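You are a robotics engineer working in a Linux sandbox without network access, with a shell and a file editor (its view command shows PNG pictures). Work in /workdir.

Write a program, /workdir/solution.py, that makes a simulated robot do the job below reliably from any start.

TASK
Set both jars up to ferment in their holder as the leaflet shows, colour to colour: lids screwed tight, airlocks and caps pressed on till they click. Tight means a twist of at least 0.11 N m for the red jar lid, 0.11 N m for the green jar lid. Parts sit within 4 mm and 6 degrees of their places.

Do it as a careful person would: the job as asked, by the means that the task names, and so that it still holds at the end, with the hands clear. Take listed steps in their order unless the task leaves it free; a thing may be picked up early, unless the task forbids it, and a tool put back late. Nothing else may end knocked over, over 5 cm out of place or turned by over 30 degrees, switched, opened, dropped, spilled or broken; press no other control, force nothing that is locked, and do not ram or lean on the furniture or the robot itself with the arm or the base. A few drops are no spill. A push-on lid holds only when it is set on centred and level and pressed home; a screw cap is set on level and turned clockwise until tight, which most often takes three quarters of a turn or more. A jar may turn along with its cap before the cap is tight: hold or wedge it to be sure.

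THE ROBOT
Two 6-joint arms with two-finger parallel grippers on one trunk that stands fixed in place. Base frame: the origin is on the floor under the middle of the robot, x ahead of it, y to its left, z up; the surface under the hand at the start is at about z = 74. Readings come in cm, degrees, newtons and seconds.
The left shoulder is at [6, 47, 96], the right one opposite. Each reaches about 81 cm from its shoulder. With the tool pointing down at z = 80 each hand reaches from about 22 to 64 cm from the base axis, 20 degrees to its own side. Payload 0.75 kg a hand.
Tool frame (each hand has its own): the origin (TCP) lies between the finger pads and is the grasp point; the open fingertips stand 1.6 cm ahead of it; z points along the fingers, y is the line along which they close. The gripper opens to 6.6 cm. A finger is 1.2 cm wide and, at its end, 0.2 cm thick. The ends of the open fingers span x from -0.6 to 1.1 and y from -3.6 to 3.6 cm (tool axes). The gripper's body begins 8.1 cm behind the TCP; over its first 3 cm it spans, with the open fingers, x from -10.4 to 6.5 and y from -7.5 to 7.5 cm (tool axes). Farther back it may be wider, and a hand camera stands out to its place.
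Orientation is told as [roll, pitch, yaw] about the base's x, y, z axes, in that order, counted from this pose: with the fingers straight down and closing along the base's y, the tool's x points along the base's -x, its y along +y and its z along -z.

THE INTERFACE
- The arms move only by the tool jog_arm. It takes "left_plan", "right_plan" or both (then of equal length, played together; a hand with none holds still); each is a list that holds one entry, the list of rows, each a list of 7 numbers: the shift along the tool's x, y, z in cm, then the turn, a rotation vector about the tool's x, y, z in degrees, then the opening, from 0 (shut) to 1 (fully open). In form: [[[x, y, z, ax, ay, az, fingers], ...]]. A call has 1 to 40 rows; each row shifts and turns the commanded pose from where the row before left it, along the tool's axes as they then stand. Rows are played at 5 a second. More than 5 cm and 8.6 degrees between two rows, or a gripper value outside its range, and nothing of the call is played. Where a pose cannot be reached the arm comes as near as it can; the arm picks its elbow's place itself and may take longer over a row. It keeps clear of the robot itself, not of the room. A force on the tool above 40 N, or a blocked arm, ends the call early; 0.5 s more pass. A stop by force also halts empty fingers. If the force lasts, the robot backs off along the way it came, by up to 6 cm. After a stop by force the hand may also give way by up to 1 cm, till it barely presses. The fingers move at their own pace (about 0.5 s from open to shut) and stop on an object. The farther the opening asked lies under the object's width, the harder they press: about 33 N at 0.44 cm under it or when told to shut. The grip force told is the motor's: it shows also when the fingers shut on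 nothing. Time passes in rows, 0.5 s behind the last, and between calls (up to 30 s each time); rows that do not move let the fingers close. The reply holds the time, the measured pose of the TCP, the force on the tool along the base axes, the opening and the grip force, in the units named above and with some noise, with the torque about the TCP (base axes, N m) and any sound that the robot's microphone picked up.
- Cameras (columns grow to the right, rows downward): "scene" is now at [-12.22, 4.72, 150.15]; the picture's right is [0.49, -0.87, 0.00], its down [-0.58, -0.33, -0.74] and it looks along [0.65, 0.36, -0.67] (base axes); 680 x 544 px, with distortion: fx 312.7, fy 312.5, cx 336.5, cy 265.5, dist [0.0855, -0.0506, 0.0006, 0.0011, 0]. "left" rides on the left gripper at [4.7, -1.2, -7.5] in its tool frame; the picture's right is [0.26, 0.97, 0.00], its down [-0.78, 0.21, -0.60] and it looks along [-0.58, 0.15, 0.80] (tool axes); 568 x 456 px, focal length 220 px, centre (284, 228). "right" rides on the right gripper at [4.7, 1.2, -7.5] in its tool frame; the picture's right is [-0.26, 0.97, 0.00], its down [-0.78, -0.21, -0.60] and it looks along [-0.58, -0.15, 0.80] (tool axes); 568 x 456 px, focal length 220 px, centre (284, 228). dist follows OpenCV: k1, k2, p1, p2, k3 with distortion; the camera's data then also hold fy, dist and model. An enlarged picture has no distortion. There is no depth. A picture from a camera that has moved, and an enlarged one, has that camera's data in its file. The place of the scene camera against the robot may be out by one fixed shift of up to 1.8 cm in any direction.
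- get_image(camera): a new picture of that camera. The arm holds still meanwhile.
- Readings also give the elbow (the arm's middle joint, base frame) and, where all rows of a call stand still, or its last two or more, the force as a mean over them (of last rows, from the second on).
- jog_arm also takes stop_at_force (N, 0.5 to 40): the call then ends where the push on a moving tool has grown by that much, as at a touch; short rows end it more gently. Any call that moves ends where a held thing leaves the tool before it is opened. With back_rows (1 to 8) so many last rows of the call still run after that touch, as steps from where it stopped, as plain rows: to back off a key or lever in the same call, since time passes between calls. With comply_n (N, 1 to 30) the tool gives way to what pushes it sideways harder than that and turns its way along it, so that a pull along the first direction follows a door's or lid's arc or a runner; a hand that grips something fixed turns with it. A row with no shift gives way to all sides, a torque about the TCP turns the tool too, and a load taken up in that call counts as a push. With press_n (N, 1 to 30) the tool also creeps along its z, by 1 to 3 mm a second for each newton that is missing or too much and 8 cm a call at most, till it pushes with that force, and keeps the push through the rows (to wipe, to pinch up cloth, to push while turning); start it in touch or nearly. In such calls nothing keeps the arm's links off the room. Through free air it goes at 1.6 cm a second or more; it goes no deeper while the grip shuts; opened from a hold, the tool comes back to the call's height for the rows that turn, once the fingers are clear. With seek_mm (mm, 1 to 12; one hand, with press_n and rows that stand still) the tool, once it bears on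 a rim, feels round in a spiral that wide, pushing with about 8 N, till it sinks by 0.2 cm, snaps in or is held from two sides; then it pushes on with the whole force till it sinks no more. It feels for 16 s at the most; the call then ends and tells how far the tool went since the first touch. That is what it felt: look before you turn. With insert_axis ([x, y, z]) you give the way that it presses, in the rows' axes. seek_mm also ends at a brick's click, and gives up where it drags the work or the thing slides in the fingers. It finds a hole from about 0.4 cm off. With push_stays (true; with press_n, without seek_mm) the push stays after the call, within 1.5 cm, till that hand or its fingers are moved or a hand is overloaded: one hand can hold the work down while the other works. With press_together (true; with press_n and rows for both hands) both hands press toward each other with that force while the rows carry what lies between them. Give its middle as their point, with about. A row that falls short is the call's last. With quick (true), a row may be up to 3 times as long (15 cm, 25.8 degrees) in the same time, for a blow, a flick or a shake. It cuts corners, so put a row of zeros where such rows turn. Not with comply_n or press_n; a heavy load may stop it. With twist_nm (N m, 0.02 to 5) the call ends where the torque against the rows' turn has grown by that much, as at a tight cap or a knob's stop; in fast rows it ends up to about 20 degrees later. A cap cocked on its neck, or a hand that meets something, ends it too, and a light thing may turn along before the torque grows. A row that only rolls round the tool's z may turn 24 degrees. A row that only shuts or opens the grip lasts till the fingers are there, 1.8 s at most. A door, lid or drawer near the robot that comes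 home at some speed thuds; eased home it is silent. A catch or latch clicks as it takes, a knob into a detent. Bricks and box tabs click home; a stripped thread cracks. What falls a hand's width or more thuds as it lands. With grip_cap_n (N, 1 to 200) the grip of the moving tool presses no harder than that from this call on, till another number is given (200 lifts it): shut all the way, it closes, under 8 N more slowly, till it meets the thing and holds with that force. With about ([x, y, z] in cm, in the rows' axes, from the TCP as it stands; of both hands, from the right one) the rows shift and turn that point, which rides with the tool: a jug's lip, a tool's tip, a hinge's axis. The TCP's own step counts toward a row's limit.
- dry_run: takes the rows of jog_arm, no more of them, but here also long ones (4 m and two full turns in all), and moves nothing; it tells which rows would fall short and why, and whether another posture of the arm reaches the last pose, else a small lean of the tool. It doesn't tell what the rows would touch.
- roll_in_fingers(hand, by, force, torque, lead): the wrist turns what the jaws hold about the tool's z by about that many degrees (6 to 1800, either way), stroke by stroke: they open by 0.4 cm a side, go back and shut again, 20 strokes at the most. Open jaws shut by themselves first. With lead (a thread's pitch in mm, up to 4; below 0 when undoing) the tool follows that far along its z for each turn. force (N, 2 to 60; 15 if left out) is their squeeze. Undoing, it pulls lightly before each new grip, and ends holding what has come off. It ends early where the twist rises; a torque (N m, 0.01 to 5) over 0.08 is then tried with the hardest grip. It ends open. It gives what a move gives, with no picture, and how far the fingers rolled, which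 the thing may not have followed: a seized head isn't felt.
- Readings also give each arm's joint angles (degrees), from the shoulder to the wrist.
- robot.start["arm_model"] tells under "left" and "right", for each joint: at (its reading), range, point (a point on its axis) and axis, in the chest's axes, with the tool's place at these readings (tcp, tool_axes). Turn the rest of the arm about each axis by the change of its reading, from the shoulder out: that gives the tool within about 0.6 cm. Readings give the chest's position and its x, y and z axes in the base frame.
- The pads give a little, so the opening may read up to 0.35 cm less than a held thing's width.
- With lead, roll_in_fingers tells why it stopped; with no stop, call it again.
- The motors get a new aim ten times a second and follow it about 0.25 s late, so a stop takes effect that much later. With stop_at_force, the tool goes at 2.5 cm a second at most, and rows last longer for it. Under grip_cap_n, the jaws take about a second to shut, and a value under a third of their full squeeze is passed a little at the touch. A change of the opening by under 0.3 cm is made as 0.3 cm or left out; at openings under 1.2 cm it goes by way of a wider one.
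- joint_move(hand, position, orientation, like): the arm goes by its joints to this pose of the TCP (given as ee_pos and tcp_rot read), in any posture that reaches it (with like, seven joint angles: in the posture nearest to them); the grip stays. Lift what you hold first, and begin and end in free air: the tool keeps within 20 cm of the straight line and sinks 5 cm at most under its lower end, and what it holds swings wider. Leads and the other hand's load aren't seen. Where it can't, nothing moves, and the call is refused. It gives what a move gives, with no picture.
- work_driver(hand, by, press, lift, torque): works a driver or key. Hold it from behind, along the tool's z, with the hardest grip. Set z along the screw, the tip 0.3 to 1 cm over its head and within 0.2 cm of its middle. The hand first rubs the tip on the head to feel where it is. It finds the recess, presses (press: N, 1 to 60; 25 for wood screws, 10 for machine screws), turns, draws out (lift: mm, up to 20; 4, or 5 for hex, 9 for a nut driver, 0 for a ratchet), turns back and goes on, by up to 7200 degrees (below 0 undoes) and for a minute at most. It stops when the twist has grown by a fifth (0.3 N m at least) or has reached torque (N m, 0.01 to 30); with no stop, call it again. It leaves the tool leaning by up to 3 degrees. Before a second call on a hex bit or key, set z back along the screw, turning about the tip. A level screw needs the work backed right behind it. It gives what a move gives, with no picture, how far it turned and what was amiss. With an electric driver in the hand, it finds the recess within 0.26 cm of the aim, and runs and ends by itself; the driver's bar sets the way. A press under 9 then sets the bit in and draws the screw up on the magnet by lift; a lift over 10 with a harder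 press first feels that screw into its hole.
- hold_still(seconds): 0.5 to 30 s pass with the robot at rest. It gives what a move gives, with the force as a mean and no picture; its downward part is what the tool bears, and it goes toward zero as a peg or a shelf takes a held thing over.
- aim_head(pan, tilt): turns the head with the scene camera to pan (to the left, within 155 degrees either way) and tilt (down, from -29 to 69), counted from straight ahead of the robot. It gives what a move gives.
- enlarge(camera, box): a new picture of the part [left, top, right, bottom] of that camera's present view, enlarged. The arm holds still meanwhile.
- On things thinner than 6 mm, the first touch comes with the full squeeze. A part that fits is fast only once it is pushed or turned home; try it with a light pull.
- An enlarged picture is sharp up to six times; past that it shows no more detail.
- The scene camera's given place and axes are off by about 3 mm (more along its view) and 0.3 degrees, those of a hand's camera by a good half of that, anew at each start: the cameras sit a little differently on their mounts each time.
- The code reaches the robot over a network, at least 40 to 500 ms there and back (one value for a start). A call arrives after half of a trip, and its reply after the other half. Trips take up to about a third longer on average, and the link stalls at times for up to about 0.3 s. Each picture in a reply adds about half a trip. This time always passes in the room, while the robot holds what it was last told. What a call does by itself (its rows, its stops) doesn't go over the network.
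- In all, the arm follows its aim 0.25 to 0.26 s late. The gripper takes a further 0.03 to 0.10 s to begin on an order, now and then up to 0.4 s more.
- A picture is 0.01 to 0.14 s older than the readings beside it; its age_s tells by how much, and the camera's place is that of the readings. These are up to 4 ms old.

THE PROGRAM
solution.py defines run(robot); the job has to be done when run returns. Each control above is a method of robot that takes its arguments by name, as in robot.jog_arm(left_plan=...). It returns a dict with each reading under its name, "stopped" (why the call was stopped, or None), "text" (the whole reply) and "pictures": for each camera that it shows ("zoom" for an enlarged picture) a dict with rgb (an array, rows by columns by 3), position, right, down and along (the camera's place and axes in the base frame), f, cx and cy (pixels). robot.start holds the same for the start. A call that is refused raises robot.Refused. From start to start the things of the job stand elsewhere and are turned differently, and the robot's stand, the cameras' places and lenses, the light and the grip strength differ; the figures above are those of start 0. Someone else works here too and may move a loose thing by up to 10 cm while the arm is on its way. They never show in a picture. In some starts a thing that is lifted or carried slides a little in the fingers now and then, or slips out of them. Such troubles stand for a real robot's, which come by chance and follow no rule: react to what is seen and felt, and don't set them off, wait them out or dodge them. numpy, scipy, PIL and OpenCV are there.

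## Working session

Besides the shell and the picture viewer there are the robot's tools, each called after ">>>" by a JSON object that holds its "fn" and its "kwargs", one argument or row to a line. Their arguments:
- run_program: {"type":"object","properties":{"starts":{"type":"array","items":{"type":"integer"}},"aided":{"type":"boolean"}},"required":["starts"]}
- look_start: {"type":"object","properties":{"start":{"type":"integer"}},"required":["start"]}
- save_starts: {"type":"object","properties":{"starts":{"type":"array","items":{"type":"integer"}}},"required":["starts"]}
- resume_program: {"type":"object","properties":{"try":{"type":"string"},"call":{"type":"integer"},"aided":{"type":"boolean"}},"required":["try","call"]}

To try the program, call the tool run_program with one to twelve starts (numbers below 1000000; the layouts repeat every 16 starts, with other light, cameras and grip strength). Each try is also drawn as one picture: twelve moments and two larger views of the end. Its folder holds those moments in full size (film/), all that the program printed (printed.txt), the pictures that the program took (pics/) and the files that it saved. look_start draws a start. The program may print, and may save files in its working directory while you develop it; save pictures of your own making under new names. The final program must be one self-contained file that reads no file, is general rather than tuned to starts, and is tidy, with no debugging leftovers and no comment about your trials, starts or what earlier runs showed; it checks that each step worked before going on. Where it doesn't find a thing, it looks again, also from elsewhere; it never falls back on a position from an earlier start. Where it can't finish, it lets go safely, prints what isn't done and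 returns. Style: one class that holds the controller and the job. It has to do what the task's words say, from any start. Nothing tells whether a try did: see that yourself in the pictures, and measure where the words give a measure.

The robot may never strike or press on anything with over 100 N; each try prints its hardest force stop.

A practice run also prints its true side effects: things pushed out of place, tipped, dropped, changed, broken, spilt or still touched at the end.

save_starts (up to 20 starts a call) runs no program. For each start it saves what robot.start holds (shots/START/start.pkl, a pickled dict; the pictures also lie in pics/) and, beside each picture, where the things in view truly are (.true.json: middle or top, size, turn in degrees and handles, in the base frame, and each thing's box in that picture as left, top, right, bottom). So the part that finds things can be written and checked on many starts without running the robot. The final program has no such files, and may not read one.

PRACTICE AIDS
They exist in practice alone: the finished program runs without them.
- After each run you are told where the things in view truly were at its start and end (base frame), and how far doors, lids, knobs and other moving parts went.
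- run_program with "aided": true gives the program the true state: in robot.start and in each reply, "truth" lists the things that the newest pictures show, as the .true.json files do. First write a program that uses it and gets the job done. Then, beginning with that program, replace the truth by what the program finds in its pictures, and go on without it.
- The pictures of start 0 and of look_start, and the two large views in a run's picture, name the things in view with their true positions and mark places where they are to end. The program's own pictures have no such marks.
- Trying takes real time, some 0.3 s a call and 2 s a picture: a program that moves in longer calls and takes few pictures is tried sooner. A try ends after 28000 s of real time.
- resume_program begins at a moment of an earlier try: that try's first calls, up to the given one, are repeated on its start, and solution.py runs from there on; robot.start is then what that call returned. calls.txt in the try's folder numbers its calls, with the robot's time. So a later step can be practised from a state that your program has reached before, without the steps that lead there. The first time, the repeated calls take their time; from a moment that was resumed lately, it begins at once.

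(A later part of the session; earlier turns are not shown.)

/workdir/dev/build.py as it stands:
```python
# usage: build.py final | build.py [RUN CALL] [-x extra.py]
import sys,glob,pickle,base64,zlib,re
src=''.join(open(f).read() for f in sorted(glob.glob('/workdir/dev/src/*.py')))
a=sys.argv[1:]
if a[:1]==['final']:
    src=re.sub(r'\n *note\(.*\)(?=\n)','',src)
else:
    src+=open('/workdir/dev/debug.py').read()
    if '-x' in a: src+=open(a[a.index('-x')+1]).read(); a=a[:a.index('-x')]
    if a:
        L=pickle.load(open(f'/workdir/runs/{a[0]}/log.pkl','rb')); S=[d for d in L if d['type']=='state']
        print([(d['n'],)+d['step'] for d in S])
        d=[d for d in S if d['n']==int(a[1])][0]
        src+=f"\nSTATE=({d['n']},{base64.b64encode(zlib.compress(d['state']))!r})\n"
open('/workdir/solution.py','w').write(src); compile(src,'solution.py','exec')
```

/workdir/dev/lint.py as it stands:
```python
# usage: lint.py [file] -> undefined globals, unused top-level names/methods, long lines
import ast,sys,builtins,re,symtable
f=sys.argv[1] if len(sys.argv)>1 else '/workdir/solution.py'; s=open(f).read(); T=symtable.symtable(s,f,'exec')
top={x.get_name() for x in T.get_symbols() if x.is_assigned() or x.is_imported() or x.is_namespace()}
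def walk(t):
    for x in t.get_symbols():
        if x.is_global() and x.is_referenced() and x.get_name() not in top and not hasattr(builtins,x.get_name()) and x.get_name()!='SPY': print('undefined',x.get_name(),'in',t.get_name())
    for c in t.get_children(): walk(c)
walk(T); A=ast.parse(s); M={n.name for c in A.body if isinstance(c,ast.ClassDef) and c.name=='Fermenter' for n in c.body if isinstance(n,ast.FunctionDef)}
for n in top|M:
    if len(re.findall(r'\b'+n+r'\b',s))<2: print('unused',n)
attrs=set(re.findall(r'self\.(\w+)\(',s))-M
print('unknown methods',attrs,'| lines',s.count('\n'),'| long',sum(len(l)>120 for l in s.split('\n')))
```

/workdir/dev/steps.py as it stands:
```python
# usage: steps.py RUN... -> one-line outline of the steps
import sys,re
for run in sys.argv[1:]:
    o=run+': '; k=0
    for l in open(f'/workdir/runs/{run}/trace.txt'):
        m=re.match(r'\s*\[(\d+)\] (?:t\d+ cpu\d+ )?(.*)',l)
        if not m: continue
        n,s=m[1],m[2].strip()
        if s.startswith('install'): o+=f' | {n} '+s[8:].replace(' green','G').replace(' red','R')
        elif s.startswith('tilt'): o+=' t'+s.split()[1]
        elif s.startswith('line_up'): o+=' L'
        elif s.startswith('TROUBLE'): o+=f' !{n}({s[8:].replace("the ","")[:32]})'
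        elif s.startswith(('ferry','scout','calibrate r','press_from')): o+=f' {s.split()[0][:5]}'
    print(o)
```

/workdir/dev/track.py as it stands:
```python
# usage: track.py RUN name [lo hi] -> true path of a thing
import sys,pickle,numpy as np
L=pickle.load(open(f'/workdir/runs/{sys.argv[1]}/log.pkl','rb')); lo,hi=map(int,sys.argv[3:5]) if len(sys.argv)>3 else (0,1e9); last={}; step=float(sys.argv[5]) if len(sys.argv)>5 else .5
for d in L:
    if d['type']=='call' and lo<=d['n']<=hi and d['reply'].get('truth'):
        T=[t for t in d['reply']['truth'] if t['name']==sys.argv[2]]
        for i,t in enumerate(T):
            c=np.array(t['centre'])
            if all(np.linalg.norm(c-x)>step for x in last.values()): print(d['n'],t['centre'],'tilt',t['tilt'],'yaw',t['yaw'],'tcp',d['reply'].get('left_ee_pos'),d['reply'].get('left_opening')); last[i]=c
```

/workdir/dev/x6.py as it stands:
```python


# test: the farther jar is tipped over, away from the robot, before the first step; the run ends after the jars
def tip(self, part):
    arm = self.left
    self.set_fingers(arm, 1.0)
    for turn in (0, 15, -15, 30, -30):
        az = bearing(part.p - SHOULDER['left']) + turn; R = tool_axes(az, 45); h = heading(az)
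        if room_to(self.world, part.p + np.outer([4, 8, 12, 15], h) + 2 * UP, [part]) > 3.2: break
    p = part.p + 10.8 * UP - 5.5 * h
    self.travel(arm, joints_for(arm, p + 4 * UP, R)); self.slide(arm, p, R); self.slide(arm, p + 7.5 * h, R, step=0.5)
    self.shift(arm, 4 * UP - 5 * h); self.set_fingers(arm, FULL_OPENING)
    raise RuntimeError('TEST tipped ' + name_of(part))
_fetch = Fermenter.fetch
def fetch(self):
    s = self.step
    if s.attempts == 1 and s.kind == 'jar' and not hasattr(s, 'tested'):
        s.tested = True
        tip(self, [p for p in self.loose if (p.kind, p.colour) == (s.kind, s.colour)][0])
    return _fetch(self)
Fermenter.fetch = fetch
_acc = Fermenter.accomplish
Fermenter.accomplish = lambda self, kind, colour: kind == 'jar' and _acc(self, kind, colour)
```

>>> {"fn": "run_program", "kwargs": {
  "starts": [84,86,87,88,89,93],
  "aided": true
}}

```text
start 84: the program ran to its end; ended at 815 s after 326 calls; force stops 0; side effects: none; picture: runs/048_start84/film.png
truly, at the start (base frame, cm): jar holder middle [50.9, 6.3, 75.5], turned -74.0 degrees; beet jar middle [38.2, 6.8, 79.7], turned 83.0 degrees; glass weight middle [29.4, 38.5, 75.4], turned -151.0 degrees; airlock float middle [26.9, 18.7, 75.6], turned 32.0 degrees; bean jar middle [55.4, 36.2, 79.7], turned 138.0 degrees; glass weight middle [37.4, 15.2, 75.4], turned -15.0 degrees; airlock float middle [33.5, -26.0, 75.6], turned 170.0 degrees; red jar lid middle [27.7, 6.1, 75.4], turned -130.0 degrees; red airlock middle [44.0, -3.4, 75.6], turned -85.0 degrees; red airlock cap middle [27.1, -4.4, 74.6], turned -97.0 degrees; green jar lid middle [43.2, 32.2, 75.4], turned -118.0 degrees; green airlock middle [35.6, -12.7, 75.6], turned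 27.0 degrees; green airlock cap middle [44.8, -9.6, 74.6], turned 47.0 degrees; drying block middle [53.0, -17.5, 75.0], turned -90.0 degrees; leaflet middle [73.8, 10.4, 87.3], turned -96.0 degrees
truly, at the end (base frame, cm): jar holder middle [50.9, 6.3, 75.5], turned -74.0 degrees; beet jar middle [49.5, 11.5, 80.5], turned -107.0 degrees; glass weight middle [29.4, 38.5, 75.4], turned -151.0 degrees; airlock float middle [26.9, 18.7, 75.6], turned 32.0 degrees; bean jar middle [52.5, 0.9, 80.5], turned 52.0 degrees; glass weight middle [37.4, 15.2, 75.4], turned -15.0 degrees; airlock float middle [33.5, -26.0, 75.6], turned 170.0 degrees; red jar lid middle [27.7, 6.1, 75.4], turned -130.0 degrees; red airlock middle [45.3, -5.9, 75.6], turned -78.0 degrees; red airlock cap middle [27.1, -4.4, 74.6], turned -97.0 degrees; green jar lid middle [43.2, 32.2, 75.4], turned -118.0 degrees; green airlock middle [35.6, -12.7, 75.6], turned 27.0 degrees; green airlock cap middle [44.8, -9.7, 74.6], turned 47.0 degrees; lock peg middle [31.5, 56.0, 76.1], turned -90.0 degrees; hub nut middle [31.5, 48.0, 74.8], turned 0.0 degrees; square slider middle [41.0, 54.5, 75.5], turned -86.0 degrees
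Trouble: TEST tipped green jar
Trouble: the green jar is not where it seemed to be
Trouble: the green jar had fallen over
Trouble: the green jar had fallen over
Trouble: TEST tipped red jar
Trouble: the red jar had fallen over
Not done: weight (red), weight (green), lid (red), lid (green), airlock (red), airlock (green), float (red), float (green), cap (red), cap (green)

start 86: the program ran to its end; ended at 673 s after 325 calls; force stops 0; side effects: none; picture: runs/048_start86/film.png
truly, at the start (base frame, cm): jar holder middle [45.6, 7.6, 75.5], turned 96.0 degrees; beet jar middle [41.9, 29.3, 79.7], turned -156.0 degrees; glass weight middle [29.2, 1.8, 75.4], turned -146.0 degrees; airlock float middle [33.6, 21.6, 75.6], turned -173.0 degrees; bean jar middle [55.9, 40.7, 79.7], turned 161.0 degrees; glass weight middle [41.3, 41.7, 75.4], turned -45.0 degrees; airlock float middle [35.0, -16.2, 75.6], turned -97.0 degrees; red jar lid middle [28.4, 29.6, 75.4], turned -167.0 degrees; red airlock middle [24.9, 19.7, 75.6], turned -63.0 degrees; red airlock cap middle [27.4, -8.8, 74.6], turned -89.0 degrees; green jar lid middle [27.9, 42.9, 75.4], turned 113.0 degrees; green airlock middle [22.9, -20.5, 75.6], turned 67.0 degrees; green airlock cap middle [26.4, 9.3, 74.6], turned -47.0 degrees; drying block middle [48.0, -12.5, 75.0], turned -90.0 degrees; leaflet middle [68.0, 4.2, 87.3], turned -98.0 degrees
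truly, at the end (base frame, cm): jar holder middle [45.5, 7.6, 75.5], turned 96.0 degrees; beet jar middle [46.1, 2.1, 80.5], turned -129.0 degrees; glass weight middle [29.2, 1.8, 75.4], turned -146.0 degrees; airlock float middle [33.6, 21.6, 75.6], turned -173.0 degrees; bean jar middle [45.1, 13.1, 80.5], turned 71.0 degrees; glass weight middle [41.3, 41.7, 75.4], turned -45.0 degrees; airlock float middle [35.0, -16.2, 75.6], turned -97.0 degrees; red jar lid middle [28.4, 29.6, 75.4], turned -167.0 degrees; red airlock middle [24.9, 19.7, 75.6], turned -63.0 degrees; red airlock cap middle [27.4, -8.8, 74.6], turned -89.0 degrees; green jar lid middle [27.9, 42.9, 75.4], turned 113.0 degrees; green airlock middle [22.9, -20.5, 75.6], turned 67.0 degrees; green airlock cap middle [26.4, 9.3, 74.6], turned -47.0 degrees; lock peg middle [26.5, 61.0, 76.1], turned -90.0 degrees; hub nut middle [26.5, 53.0, 74.8], turned 0.0 degrees; square slider middle [36.0, 51.5, 75.5], turned -96.0 degrees
Trouble: TEST tipped red jar
Trouble: the red jar had fallen over
Trouble: TEST tipped green jar
Trouble: the green jar is not where it seemed to be
Trouble: the green jar had fallen over
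Trouble: the green jar had fallen over
Not done: weight (red), weight (green), lid (red), lid (green), airlock (red), airlock (green), float (red), float (green), cap (red), cap (green)

start 87: the program ran to its end; ended at 735 s after 354 calls; force stops 0; side effects: none; picture: runs/048_start87/film.png
truly, at the start (base frame, cm): jar holder middle [51.6, 16.8, 75.5], turned -169.0 degrees; beet jar middle [49.0, 31.8, 79.7], turned 171.0 degrees; glass weight middle [58.2, 30.9, 75.4], turned -4.0 degrees; airlock float middle [46.0, -5.9, 75.6], turned -87.0 degrees; bean jar middle [57.9, 44.5, 79.7], turned 29.0 degrees; glass weight middle [47.0, 41.6, 75.4], turned -146.0 degrees; airlock float middle [50.2, -12.6, 75.6], turned -169.0 degrees; red jar lid middle [38.7, 51.9, 75.4], turned 55.0 degrees; red airlock middle [37.0, 30.3, 75.6], turned -10.0 degrees; red airlock cap middle [33.8, -12.6, 74.6], turned -8.0 degrees; green jar lid middle [34.3, 38.8, 75.4], turned -39.0 degrees; green airlock middle [64.4, -8.4, 75.6], turned 74.0 degrees; green airlock cap middle [33.4, 10.8, 74.6], turned 14.0 degrees; drying block middle [58.0, -2.5, 75.0], turned -90.0 degrees
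truly, at the end (base frame, cm): jar holder middle [51.5, 16.7, 75.5], turned -169.0 degrees; beet jar middle [57.0, 17.7, 80.5], turned 134.0 degrees; glass weight middle [62.4, 34.3, 75.5], turned -10.0 degrees; airlock float middle [46.0, -5.9, 75.6], turned -87.0 degrees; bean jar middle [46.0, 15.7, 80.5], turned -61.0 degrees; glass weight middle [47.0, 41.6, 75.4], turned -146.0 degrees; airlock float middle [50.2, -12.6, 75.6], turned -169.0 degrees; red jar lid middle [38.7, 51.9, 75.4], turned 55.0 degrees; red airlock middle [37.0, 30.3, 75.6], turned -10.0 degrees; red airlock cap middle [33.8, -12.6, 74.6], turned -8.0 degrees; green jar lid middle [34.3, 38.8, 75.4], turned -39.0 degrees; green airlock middle [64.4, -8.4, 75.6], turned 74.0 degrees; green airlock cap middle [33.4, 10.8, 74.6], turned 14.0 degrees; hub nut middle [36.5, 63.0, 74.8], turned 0.0 degrees; lock peg middle [36.5, 71.0, 76.1], turned -90.0 degrees; square slider middle [46.0, 61.5, 75.5], turned -96.0 degrees
Trouble: TEST tipped red jar
Trouble: the left arm was stopped: stopped in row 6 (left hand): the held thing left the tool; the commanded pose is now the measured one
Trouble: the red jar had fallen over
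Trouble: TEST tipped green jar
Trouble: the green jar is not where it seemed to be
Trouble: the green jar had fallen over
Trouble: the green jar had fallen over
Not done: weight (red), weight (green), lid (red), lid (green), airlock (red), airlock (green), float (red), float (green), cap (red), cap (green)

start 88: the program ran to its end; ended at 725 s after 311 calls; force stops 0; side effects: none; picture: runs/048_start88/film.png
truly, at the start (base frame, cm): jar holder middle [52.7, 12.7, 75.5], turned 102.0 degrees; beet jar middle [57.0, 29.9, 79.7], turned 93.0 degrees; glass weight middle [46.6, 35.7, 75.4], turned 86.0 degrees; airlock float middle [55.9, -25.4, 75.6], turned -110.0 degrees; bean jar middle [38.8, 10.7, 79.7], turned -105.0 degrees; glass weight middle [47.9, 43.0, 75.4], turned -51.0 degrees; airlock float middle [37.0, -22.8, 75.6], turned 109.0 degrees; red jar lid middle [39.1, 21.9, 75.4], turned 134.0 degrees; red airlock middle [58.5, -3.3, 75.6], turned -18.0 degrees; red airlock cap middle [44.5, -3.3, 74.6], turned -63.0 degrees; green jar lid middle [34.7, 34.8, 75.4], turned -51.0 degrees; green airlock middle [40.1, -17.5, 75.6], turned -2.0 degrees; green airlock cap middle [36.7, -4.4, 74.6], turned 10.0 degrees; drying block middle [58.0, -12.5, 75.0], turned -90.0 degrees
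truly, at the end (base frame, cm): jar holder middle [52.6, 12.7, 75.5], turned 103.0 degrees; beet jar middle [53.9, 7.4, 80.5], turned 99.0 degrees; glass weight middle [46.6, 35.7, 75.4], turned 86.0 degrees; airlock float middle [55.9, -25.4, 75.6], turned -110.0 degrees; bean jar middle [51.4, 18.0, 80.5], turned 40.0 degrees; glass weight middle [47.9, 43.0, 75.4], turned -51.0 degrees; airlock float middle [37.0, -22.8, 75.6], turned 109.0 degrees; red jar lid middle [39.1, 21.9, 75.4], turned 134.0 degrees; red airlock middle [58.5, -3.3, 75.6], turned -18.0 degrees; red airlock cap middle [44.7, -3.4, 74.6], turned -64.0 degrees; green jar lid middle [34.7, 34.8, 75.4], turned -51.0 degrees; green airlock middle [40.1, -17.5, 75.6], turned -2.0 degrees; green airlock cap middle [30.9, -5.4, 74.6], turned 16.0 degrees; lock peg middle [36.5, 61.0, 76.1], turned -90.0 degrees; hub nut middle [36.5, 53.0, 74.8], turned 0.0 degrees; square slider middle [46.0, 51.5, 75.5], turned -96.0 degrees
Trouble: TEST tipped red jar
Trouble: the red jar had fallen over
Trouble: the red jar had fallen over
Trouble: TEST tipped green jar
Trouble: the green jar had fallen over
Not done: weight (red), weight (green), lid (red), lid (green), airlock (red), airlock (green), float (red), float (green), cap (red), cap (green)

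start 89: the program ran to its end; ended at 1193 s after 503 calls; force stops 0; side effects: ferment jar0 on the floor; picture: runs/048_start89/film.png
truly, at the start (base frame, cm): jar holder middle [58.4, 13.6, 75.5], turned -1.0 degrees; beet jar middle [42.0, 22.9, 79.7], turned 91.0 degrees; glass weight middle [43.4, -3.7, 75.4], turned 10.0 degrees; airlock float middle [55.7, -23.3, 75.6], turned -86.0 degrees; bean jar middle [60.2, 36.1, 79.7], turned 138.0 degrees; glass weight middle [49.9, 32.5, 75.4], turned -154.0 degrees; airlock float middle [39.4, -14.1, 75.6], turned 87.0 degrees; red jar lid middle [56.0, 24.2, 75.4], turned -103.0 degrees; red airlock middle [64.0, -3.1, 75.6], turned -24.0 degrees; red airlock cap middle [49.0, -10.5, 74.6], turned 43.0 degrees; green jar lid middle [39.7, 34.5, 75.4], turned 151.0 degrees; green airlock middle [49.8, -22.7, 75.6], turned 76.0 degrees; green airlock cap middle [40.8, -25.4, 74.6], turned 159.0 degrees; drying block middle [63.0, -17.5, 75.0], turned -90.0 degrees
truly, at the end (base frame, cm): jar holder middle [58.3, 13.6, 75.5], turned -1.0 degrees; beet jar middle [48.8, 23.7, 3.0], turned -12.0 degrees; glass weight middle [43.4, -3.7, 75.4], turned 10.0 degrees; airlock float middle [55.7, -23.3, 75.6], turned -86.0 degrees; bean jar middle [63.9, 13.4, 80.5], turned 91.0 degrees; glass weight middle [49.9, 32.5, 75.4], turned -154.0 degrees; airlock float middle [39.4, -14.1, 75.6], turned 87.0 degrees; red jar lid middle [56.0, 24.2, 75.4], turned -103.0 degrees; red airlock middle [64.0, -3.1, 75.6], turned -24.0 degrees; red airlock cap middle [49.0, -10.5, 74.6], turned 43.0 degrees; green jar lid middle [39.7, 34.5, 75.4], turned 151.0 degrees; green airlock middle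 [49.8, -22.7, 75.6], turned 76.0 degrees; green airlock cap middle [40.8, -25.4, 74.6], turned 159.0 degrees; lock peg middle [41.5, 56.0, 76.1], turned -90.0 degrees; hub nut middle [41.5, 48.0, 74.8], turned 0.0 degrees; pop lid middle [42.0, 67.5, 75.5], turned 0.0 degrees
Trouble: the left arm was stopped: row 2 (row 2: the arm can't take that pose from this posture; short by 0.5 cm and 1.0 degrees)
Trouble: TEST tipped red jar
Trouble: the red jar is not where it seemed to be
Trouble: no red jar is to be seen
Trouble: no red jar is to be seen
Trouble: no red jar is to be seen
Trouble: no red jar is to be seen
Trouble: the red jar is not where it seemed to be
Trouble: no red jar is to be seen
Not done: jar (red), weight (red), weight (green), lid (red), lid (green), airlock (red), airlock (green), float (red), float (green), cap (red), cap (green)

start 93: the program ran to its end; ended at 625 s after 270 calls; force stops 0; side effects: none; picture: runs/048_start93/film.png
truly, at the start (base frame, cm): jar holder middle [51.1, 7.7, 75.5], turned -87.0 degrees; beet jar middle [59.5, 27.9, 79.7], turned -83.0 degrees; glass weight middle [48.7, 26.1, 75.4], turned -82.0 degrees; airlock float middle [63.5, 18.0, 75.6], turned -171.0 degrees; bean jar middle [62.9, 41.5, 79.7], turned 157.0 degrees; glass weight middle [33.9, 40.0, 75.4], turned -34.0 degrees; airlock float middle [38.5, 0.3, 75.6], turned 106.0 degrees; red jar lid middle [36.7, 24.0, 75.4], turned 59.0 degrees; red airlock middle [49.5, -9.1, 75.6], turned 70.0 degrees; red airlock cap middle [38.6, -9.3, 74.6], turned -180.0 degrees; green jar lid middle [49.1, 38.8, 75.4], turned 23.0 degrees; green airlock middle [51.8, -24.4, 75.6], turned -54.0 degrees; green airlock cap middle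 [37.6, -19.1, 74.6], turned 143.0 degrees; pop lid middle [37.0, 72.5, 75.5], turned 0.0 degrees; lock peg middle [36.5, 61.0, 76.1], turned -90.0 degrees; square slider middle [46.0, 59.5, 75.5], turned -86.0 degrees
truly, at the end (base frame, cm): jar holder middle [51.1, 7.6, 75.5], turned -87.0 degrees; beet jar middle [50.7, 13.1, 80.5], turned 99.0 degrees; glass weight middle [48.7, 26.1, 75.4], turned -82.0 degrees; airlock float middle [57.5, 3.7, 75.6], turned 60.0 degrees; bean jar middle [51.5, 2.1, 80.5], turned 104.0 degrees; glass weight middle [33.9, 40.0, 75.4], turned -34.0 degrees; airlock float middle [38.5, 0.3, 75.6], turned 106.0 degrees; red jar lid middle [36.7, 24.0, 75.4], turned 59.0 degrees; red airlock middle [49.5, -9.1, 75.6], turned 70.0 degrees; red airlock cap middle [38.6, -9.3, 74.6], turned -180.0 degrees; green jar lid middle [49.1, 38.8, 75.4], turned 23.0 degrees; green airlock middle [51.8, -24.4, 75.6], turned -54.0 degrees; green airlock cap middle [37.6, -19.1, 74.6], turned 143.0 degrees; lock peg middle [36.5, 61.0, 76.1], turned -90.0 degrees; hub nut middle [36.5, 53.0, 74.8], turned 0.0 degrees; square slider middle [46.0, 51.5, 75.5], turned -96.0 degrees
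Trouble: the left arm was stopped: row 3 (row 3: the arm can't take that pose from this posture; short by 0.4 cm and 0.0 degrees)
Trouble: TEST tipped red jar
Trouble: the red jar had fallen over
Trouble: the red jar had fallen over
Not done: weight (red), weight (green), lid (red), lid (green), airlock (red), airlock (green), float (red), float (green), cap (red), cap (green)
```

```bash
cd /workdir/dev; python3 track.py 048_start89 "beet jar" 0 300 1.5; grep -n "TROUBLE" ../runs/048_start89/trace.txt | head -4 | cut -c1-130; grep -B4 -m1 "TROUBLE" ../runs/048_start89/trace.txt | cut -c1-170;  grep -B4 -m1 "TROUBLE" ../runs/048_start93/trace.txt | cut -c1-170; python3 steps.py $(cd ../runs; ls -d 048_*); python3 track.py 048_start87 "beet jar" 0 200 1.5
```

```text
1 [42.0, 22.9, 79.7] tilt 0 yaw 91.0 tcp [28.02, 7.65, 106.22] 6.59
133 [38.3, 13.8, 77.0] tilt 90 yaw -168.0 tcp [43.41, 20.77, 85.35] 0.99
134 [41.1, 25.4, 3.0] tilt 90 yaw 168.0 tcp [40.84, 25.23, 89.18] 0.99
135 [47.6, 24.0, 3.0] tilt 90 yaw -12.0 tcp [40.76, 25.27, 89.17] 6.56
42:   [67] TROUBLE the left arm was stopped: row 2 (row 2: the arm can't take that pose from this posture; short by 0.5 cm and 1.0
137:   [135] TROUBLE TEST tipped red jar 
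184:   [153] TROUBLE the red jar is not where it seemed to be 
196:   [211] TROUBLE no red jar is to be seen 
   [63] weight later costs 0.0
   [63] weight later costs 0.1
[63] t142 cpu16 install jar green
   [66] ["left hand out of reach, approached as far as the arm can: row 2 (row 2: the arm can't take that pose from this posture; short by 0.5 cm and 1.0 degrees)"]
   [67] TROUBLE the left arm was stopped: row 2 (row 2: the arm can't take that pose from this posture; short by 0.5 cm and 1.0 degrees) 
   [61] float later costs 0.8
   [61] float later costs 0.1
[61] t155 cpu18 install jar green
   [64] ["left hand out of reach, approached as far as the arm can: row 3 (row 3: the arm can't take that pose from this posture; short by 0.4 cm and 0.0 degrees)"]
   [65] TROUBLE the left arm was stopped: row 3 (row 3: the arm can't take that pose from this posture; short by 0.4 cm and 0.0 degrees) 
048_start84:  calib | 61 jarG !67(TEST tipped green jar) | 76 jarG !85(green jar is not where it seemed) | 94 jarG ferry !120(green jar had fallen over) | 129 jarG ferry !156(green jar had fallen over) | 165 jarG t35 L | 218 jarR !224(TEST tipped red jar) | 233 jarR ferry !262(red jar had fallen over) | 272 jarR t25 L
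048_start86:  calib | 61 jarR !68(TEST tipped red jar) | 77 jarR ferry !104(red jar had fallen over) | 113 jarR t25 L | 165 jarG !172(TEST tipped green jar) | 181 jarG !190(green jar is not where it seemed) | 199 jarG ferry !225(green jar had fallen over) | 234 jarG ferry !261(green jar had fallen over) | 270 jarG t25 L
048_start87:  calib | 61 jarR !68(TEST tipped red jar) | 77 jarR ferry !95(left arm was stopped: stopped in) | 106 jarR ferry !133(red jar had fallen over) | 143 jarR t25 L | 196 jarG !202(TEST tipped green jar) | 211 jarG !220(green jar is not where it seemed) | 229 jarG ferry !255(green jar had fallen over) | 264 jarG ferry !291(green jar had fallen over) | 300 jarG t25 L
048_start88:  calib | 62 jarR !69(TEST tipped red jar) | 78 jarR ferry !104(red jar had fallen over) | 113 jarR ferry !140(red jar had fallen over) | 149 jarR t25 L | 201 jarG !207(TEST tipped green jar) | 216 jarG ferry !244(green jar had fallen over) | 254 jarG t25 L
048_start89:  calib | 63 jarG !67(left arm was stopped: row 2 (row) | 76 jarG t40 L | 129 jarR !135(TEST tipped red jar) | 144 jarR !153(red jar is not where it seemed t) | 162 jarR scout !211(no red jar is to be seen) | 220 jarR scout !269(no red jar is to be seen) | 278 jarR scout !327(no red jar is to be seen) | 336 jarR scout !385(no red jar is to be seen) | 394 jarR scout !434(red jar is not where it seemed t) | 443 jarR scout !492(no red jar is to be seen)
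048_start93:  calib | 61 jarG !65(left arm was stopped: row 3 (row) | 74 jarG t30 L | 131 jarR !137(TEST tipped red jar) | 146 jarR ferry !170(red jar had fallen over) | 179 jarR ferry !206(red jar had fallen over) | 216 jarR t25 L
1 [49.0, 31.8, 79.7] tilt 0 yaw 171.0 tcp [32.73, 13.6, 102.05] 6.6
66 [57.5, 28.5, 78.0] tilt 78 yaw 60.0 tcp [50.49, 30.75, 84.84] 0.99
94 [59.5, 30.6, 77.0] tilt 90 yaw 46.0 tcp [58.59, 29.31, 81.32] 0.0
123 [59.9, 30.6, 80.3] tilt 89 yaw 45.0 tcp [59.81, 30.61, 80.45] 5.8
124 [57.1, 34.7, 88.1] tilt 5 yaw 114.0 tcp [56.74, 35.33, 87.94] 5.8
125 [49.5, 31.1, 82.6] tilt 2 yaw 118.0 tcp [49.12, 31.71, 82.59] 5.8
128 [49.7, 31.3, 79.8] tilt 2 yaw 118.0 tcp [49.26, 31.85, 79.8] 5.8
160 [50.4, 31.2, 83.0] tilt 1 yaw 117.0 tcp [50.59, 31.31, 84.85] 5.85
163 [57.0, 17.4, 86.9] tilt 1 yaw 134.0 tcp [57.13, 17.62, 88.74] 5.85
165 [57.1, 17.1, 85.3] tilt 0 yaw 134.0 tcp [57.2, 17.38, 87.04] 5.85
172 [57.1, 17.6, 83.7] tilt 1 yaw 134.0 tcp [57.23, 17.86, 85.49] 5.85
184 [57.0, 17.6, 82.1] tilt 1 yaw 134.0 tcp [57.15, 17.88, 83.93] 5.85
189 [56.9, 17.7, 80.6] tilt 0 yaw 134.0 tcp [57.01, 18.0, 82.35] 5.85
```

```bash
cd /workdir/dev
python3 build.py; python3 lint.py
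```

```text
unused RANDOM
unused DROPS
unknown methods set() | lines 2020 | long 17
```

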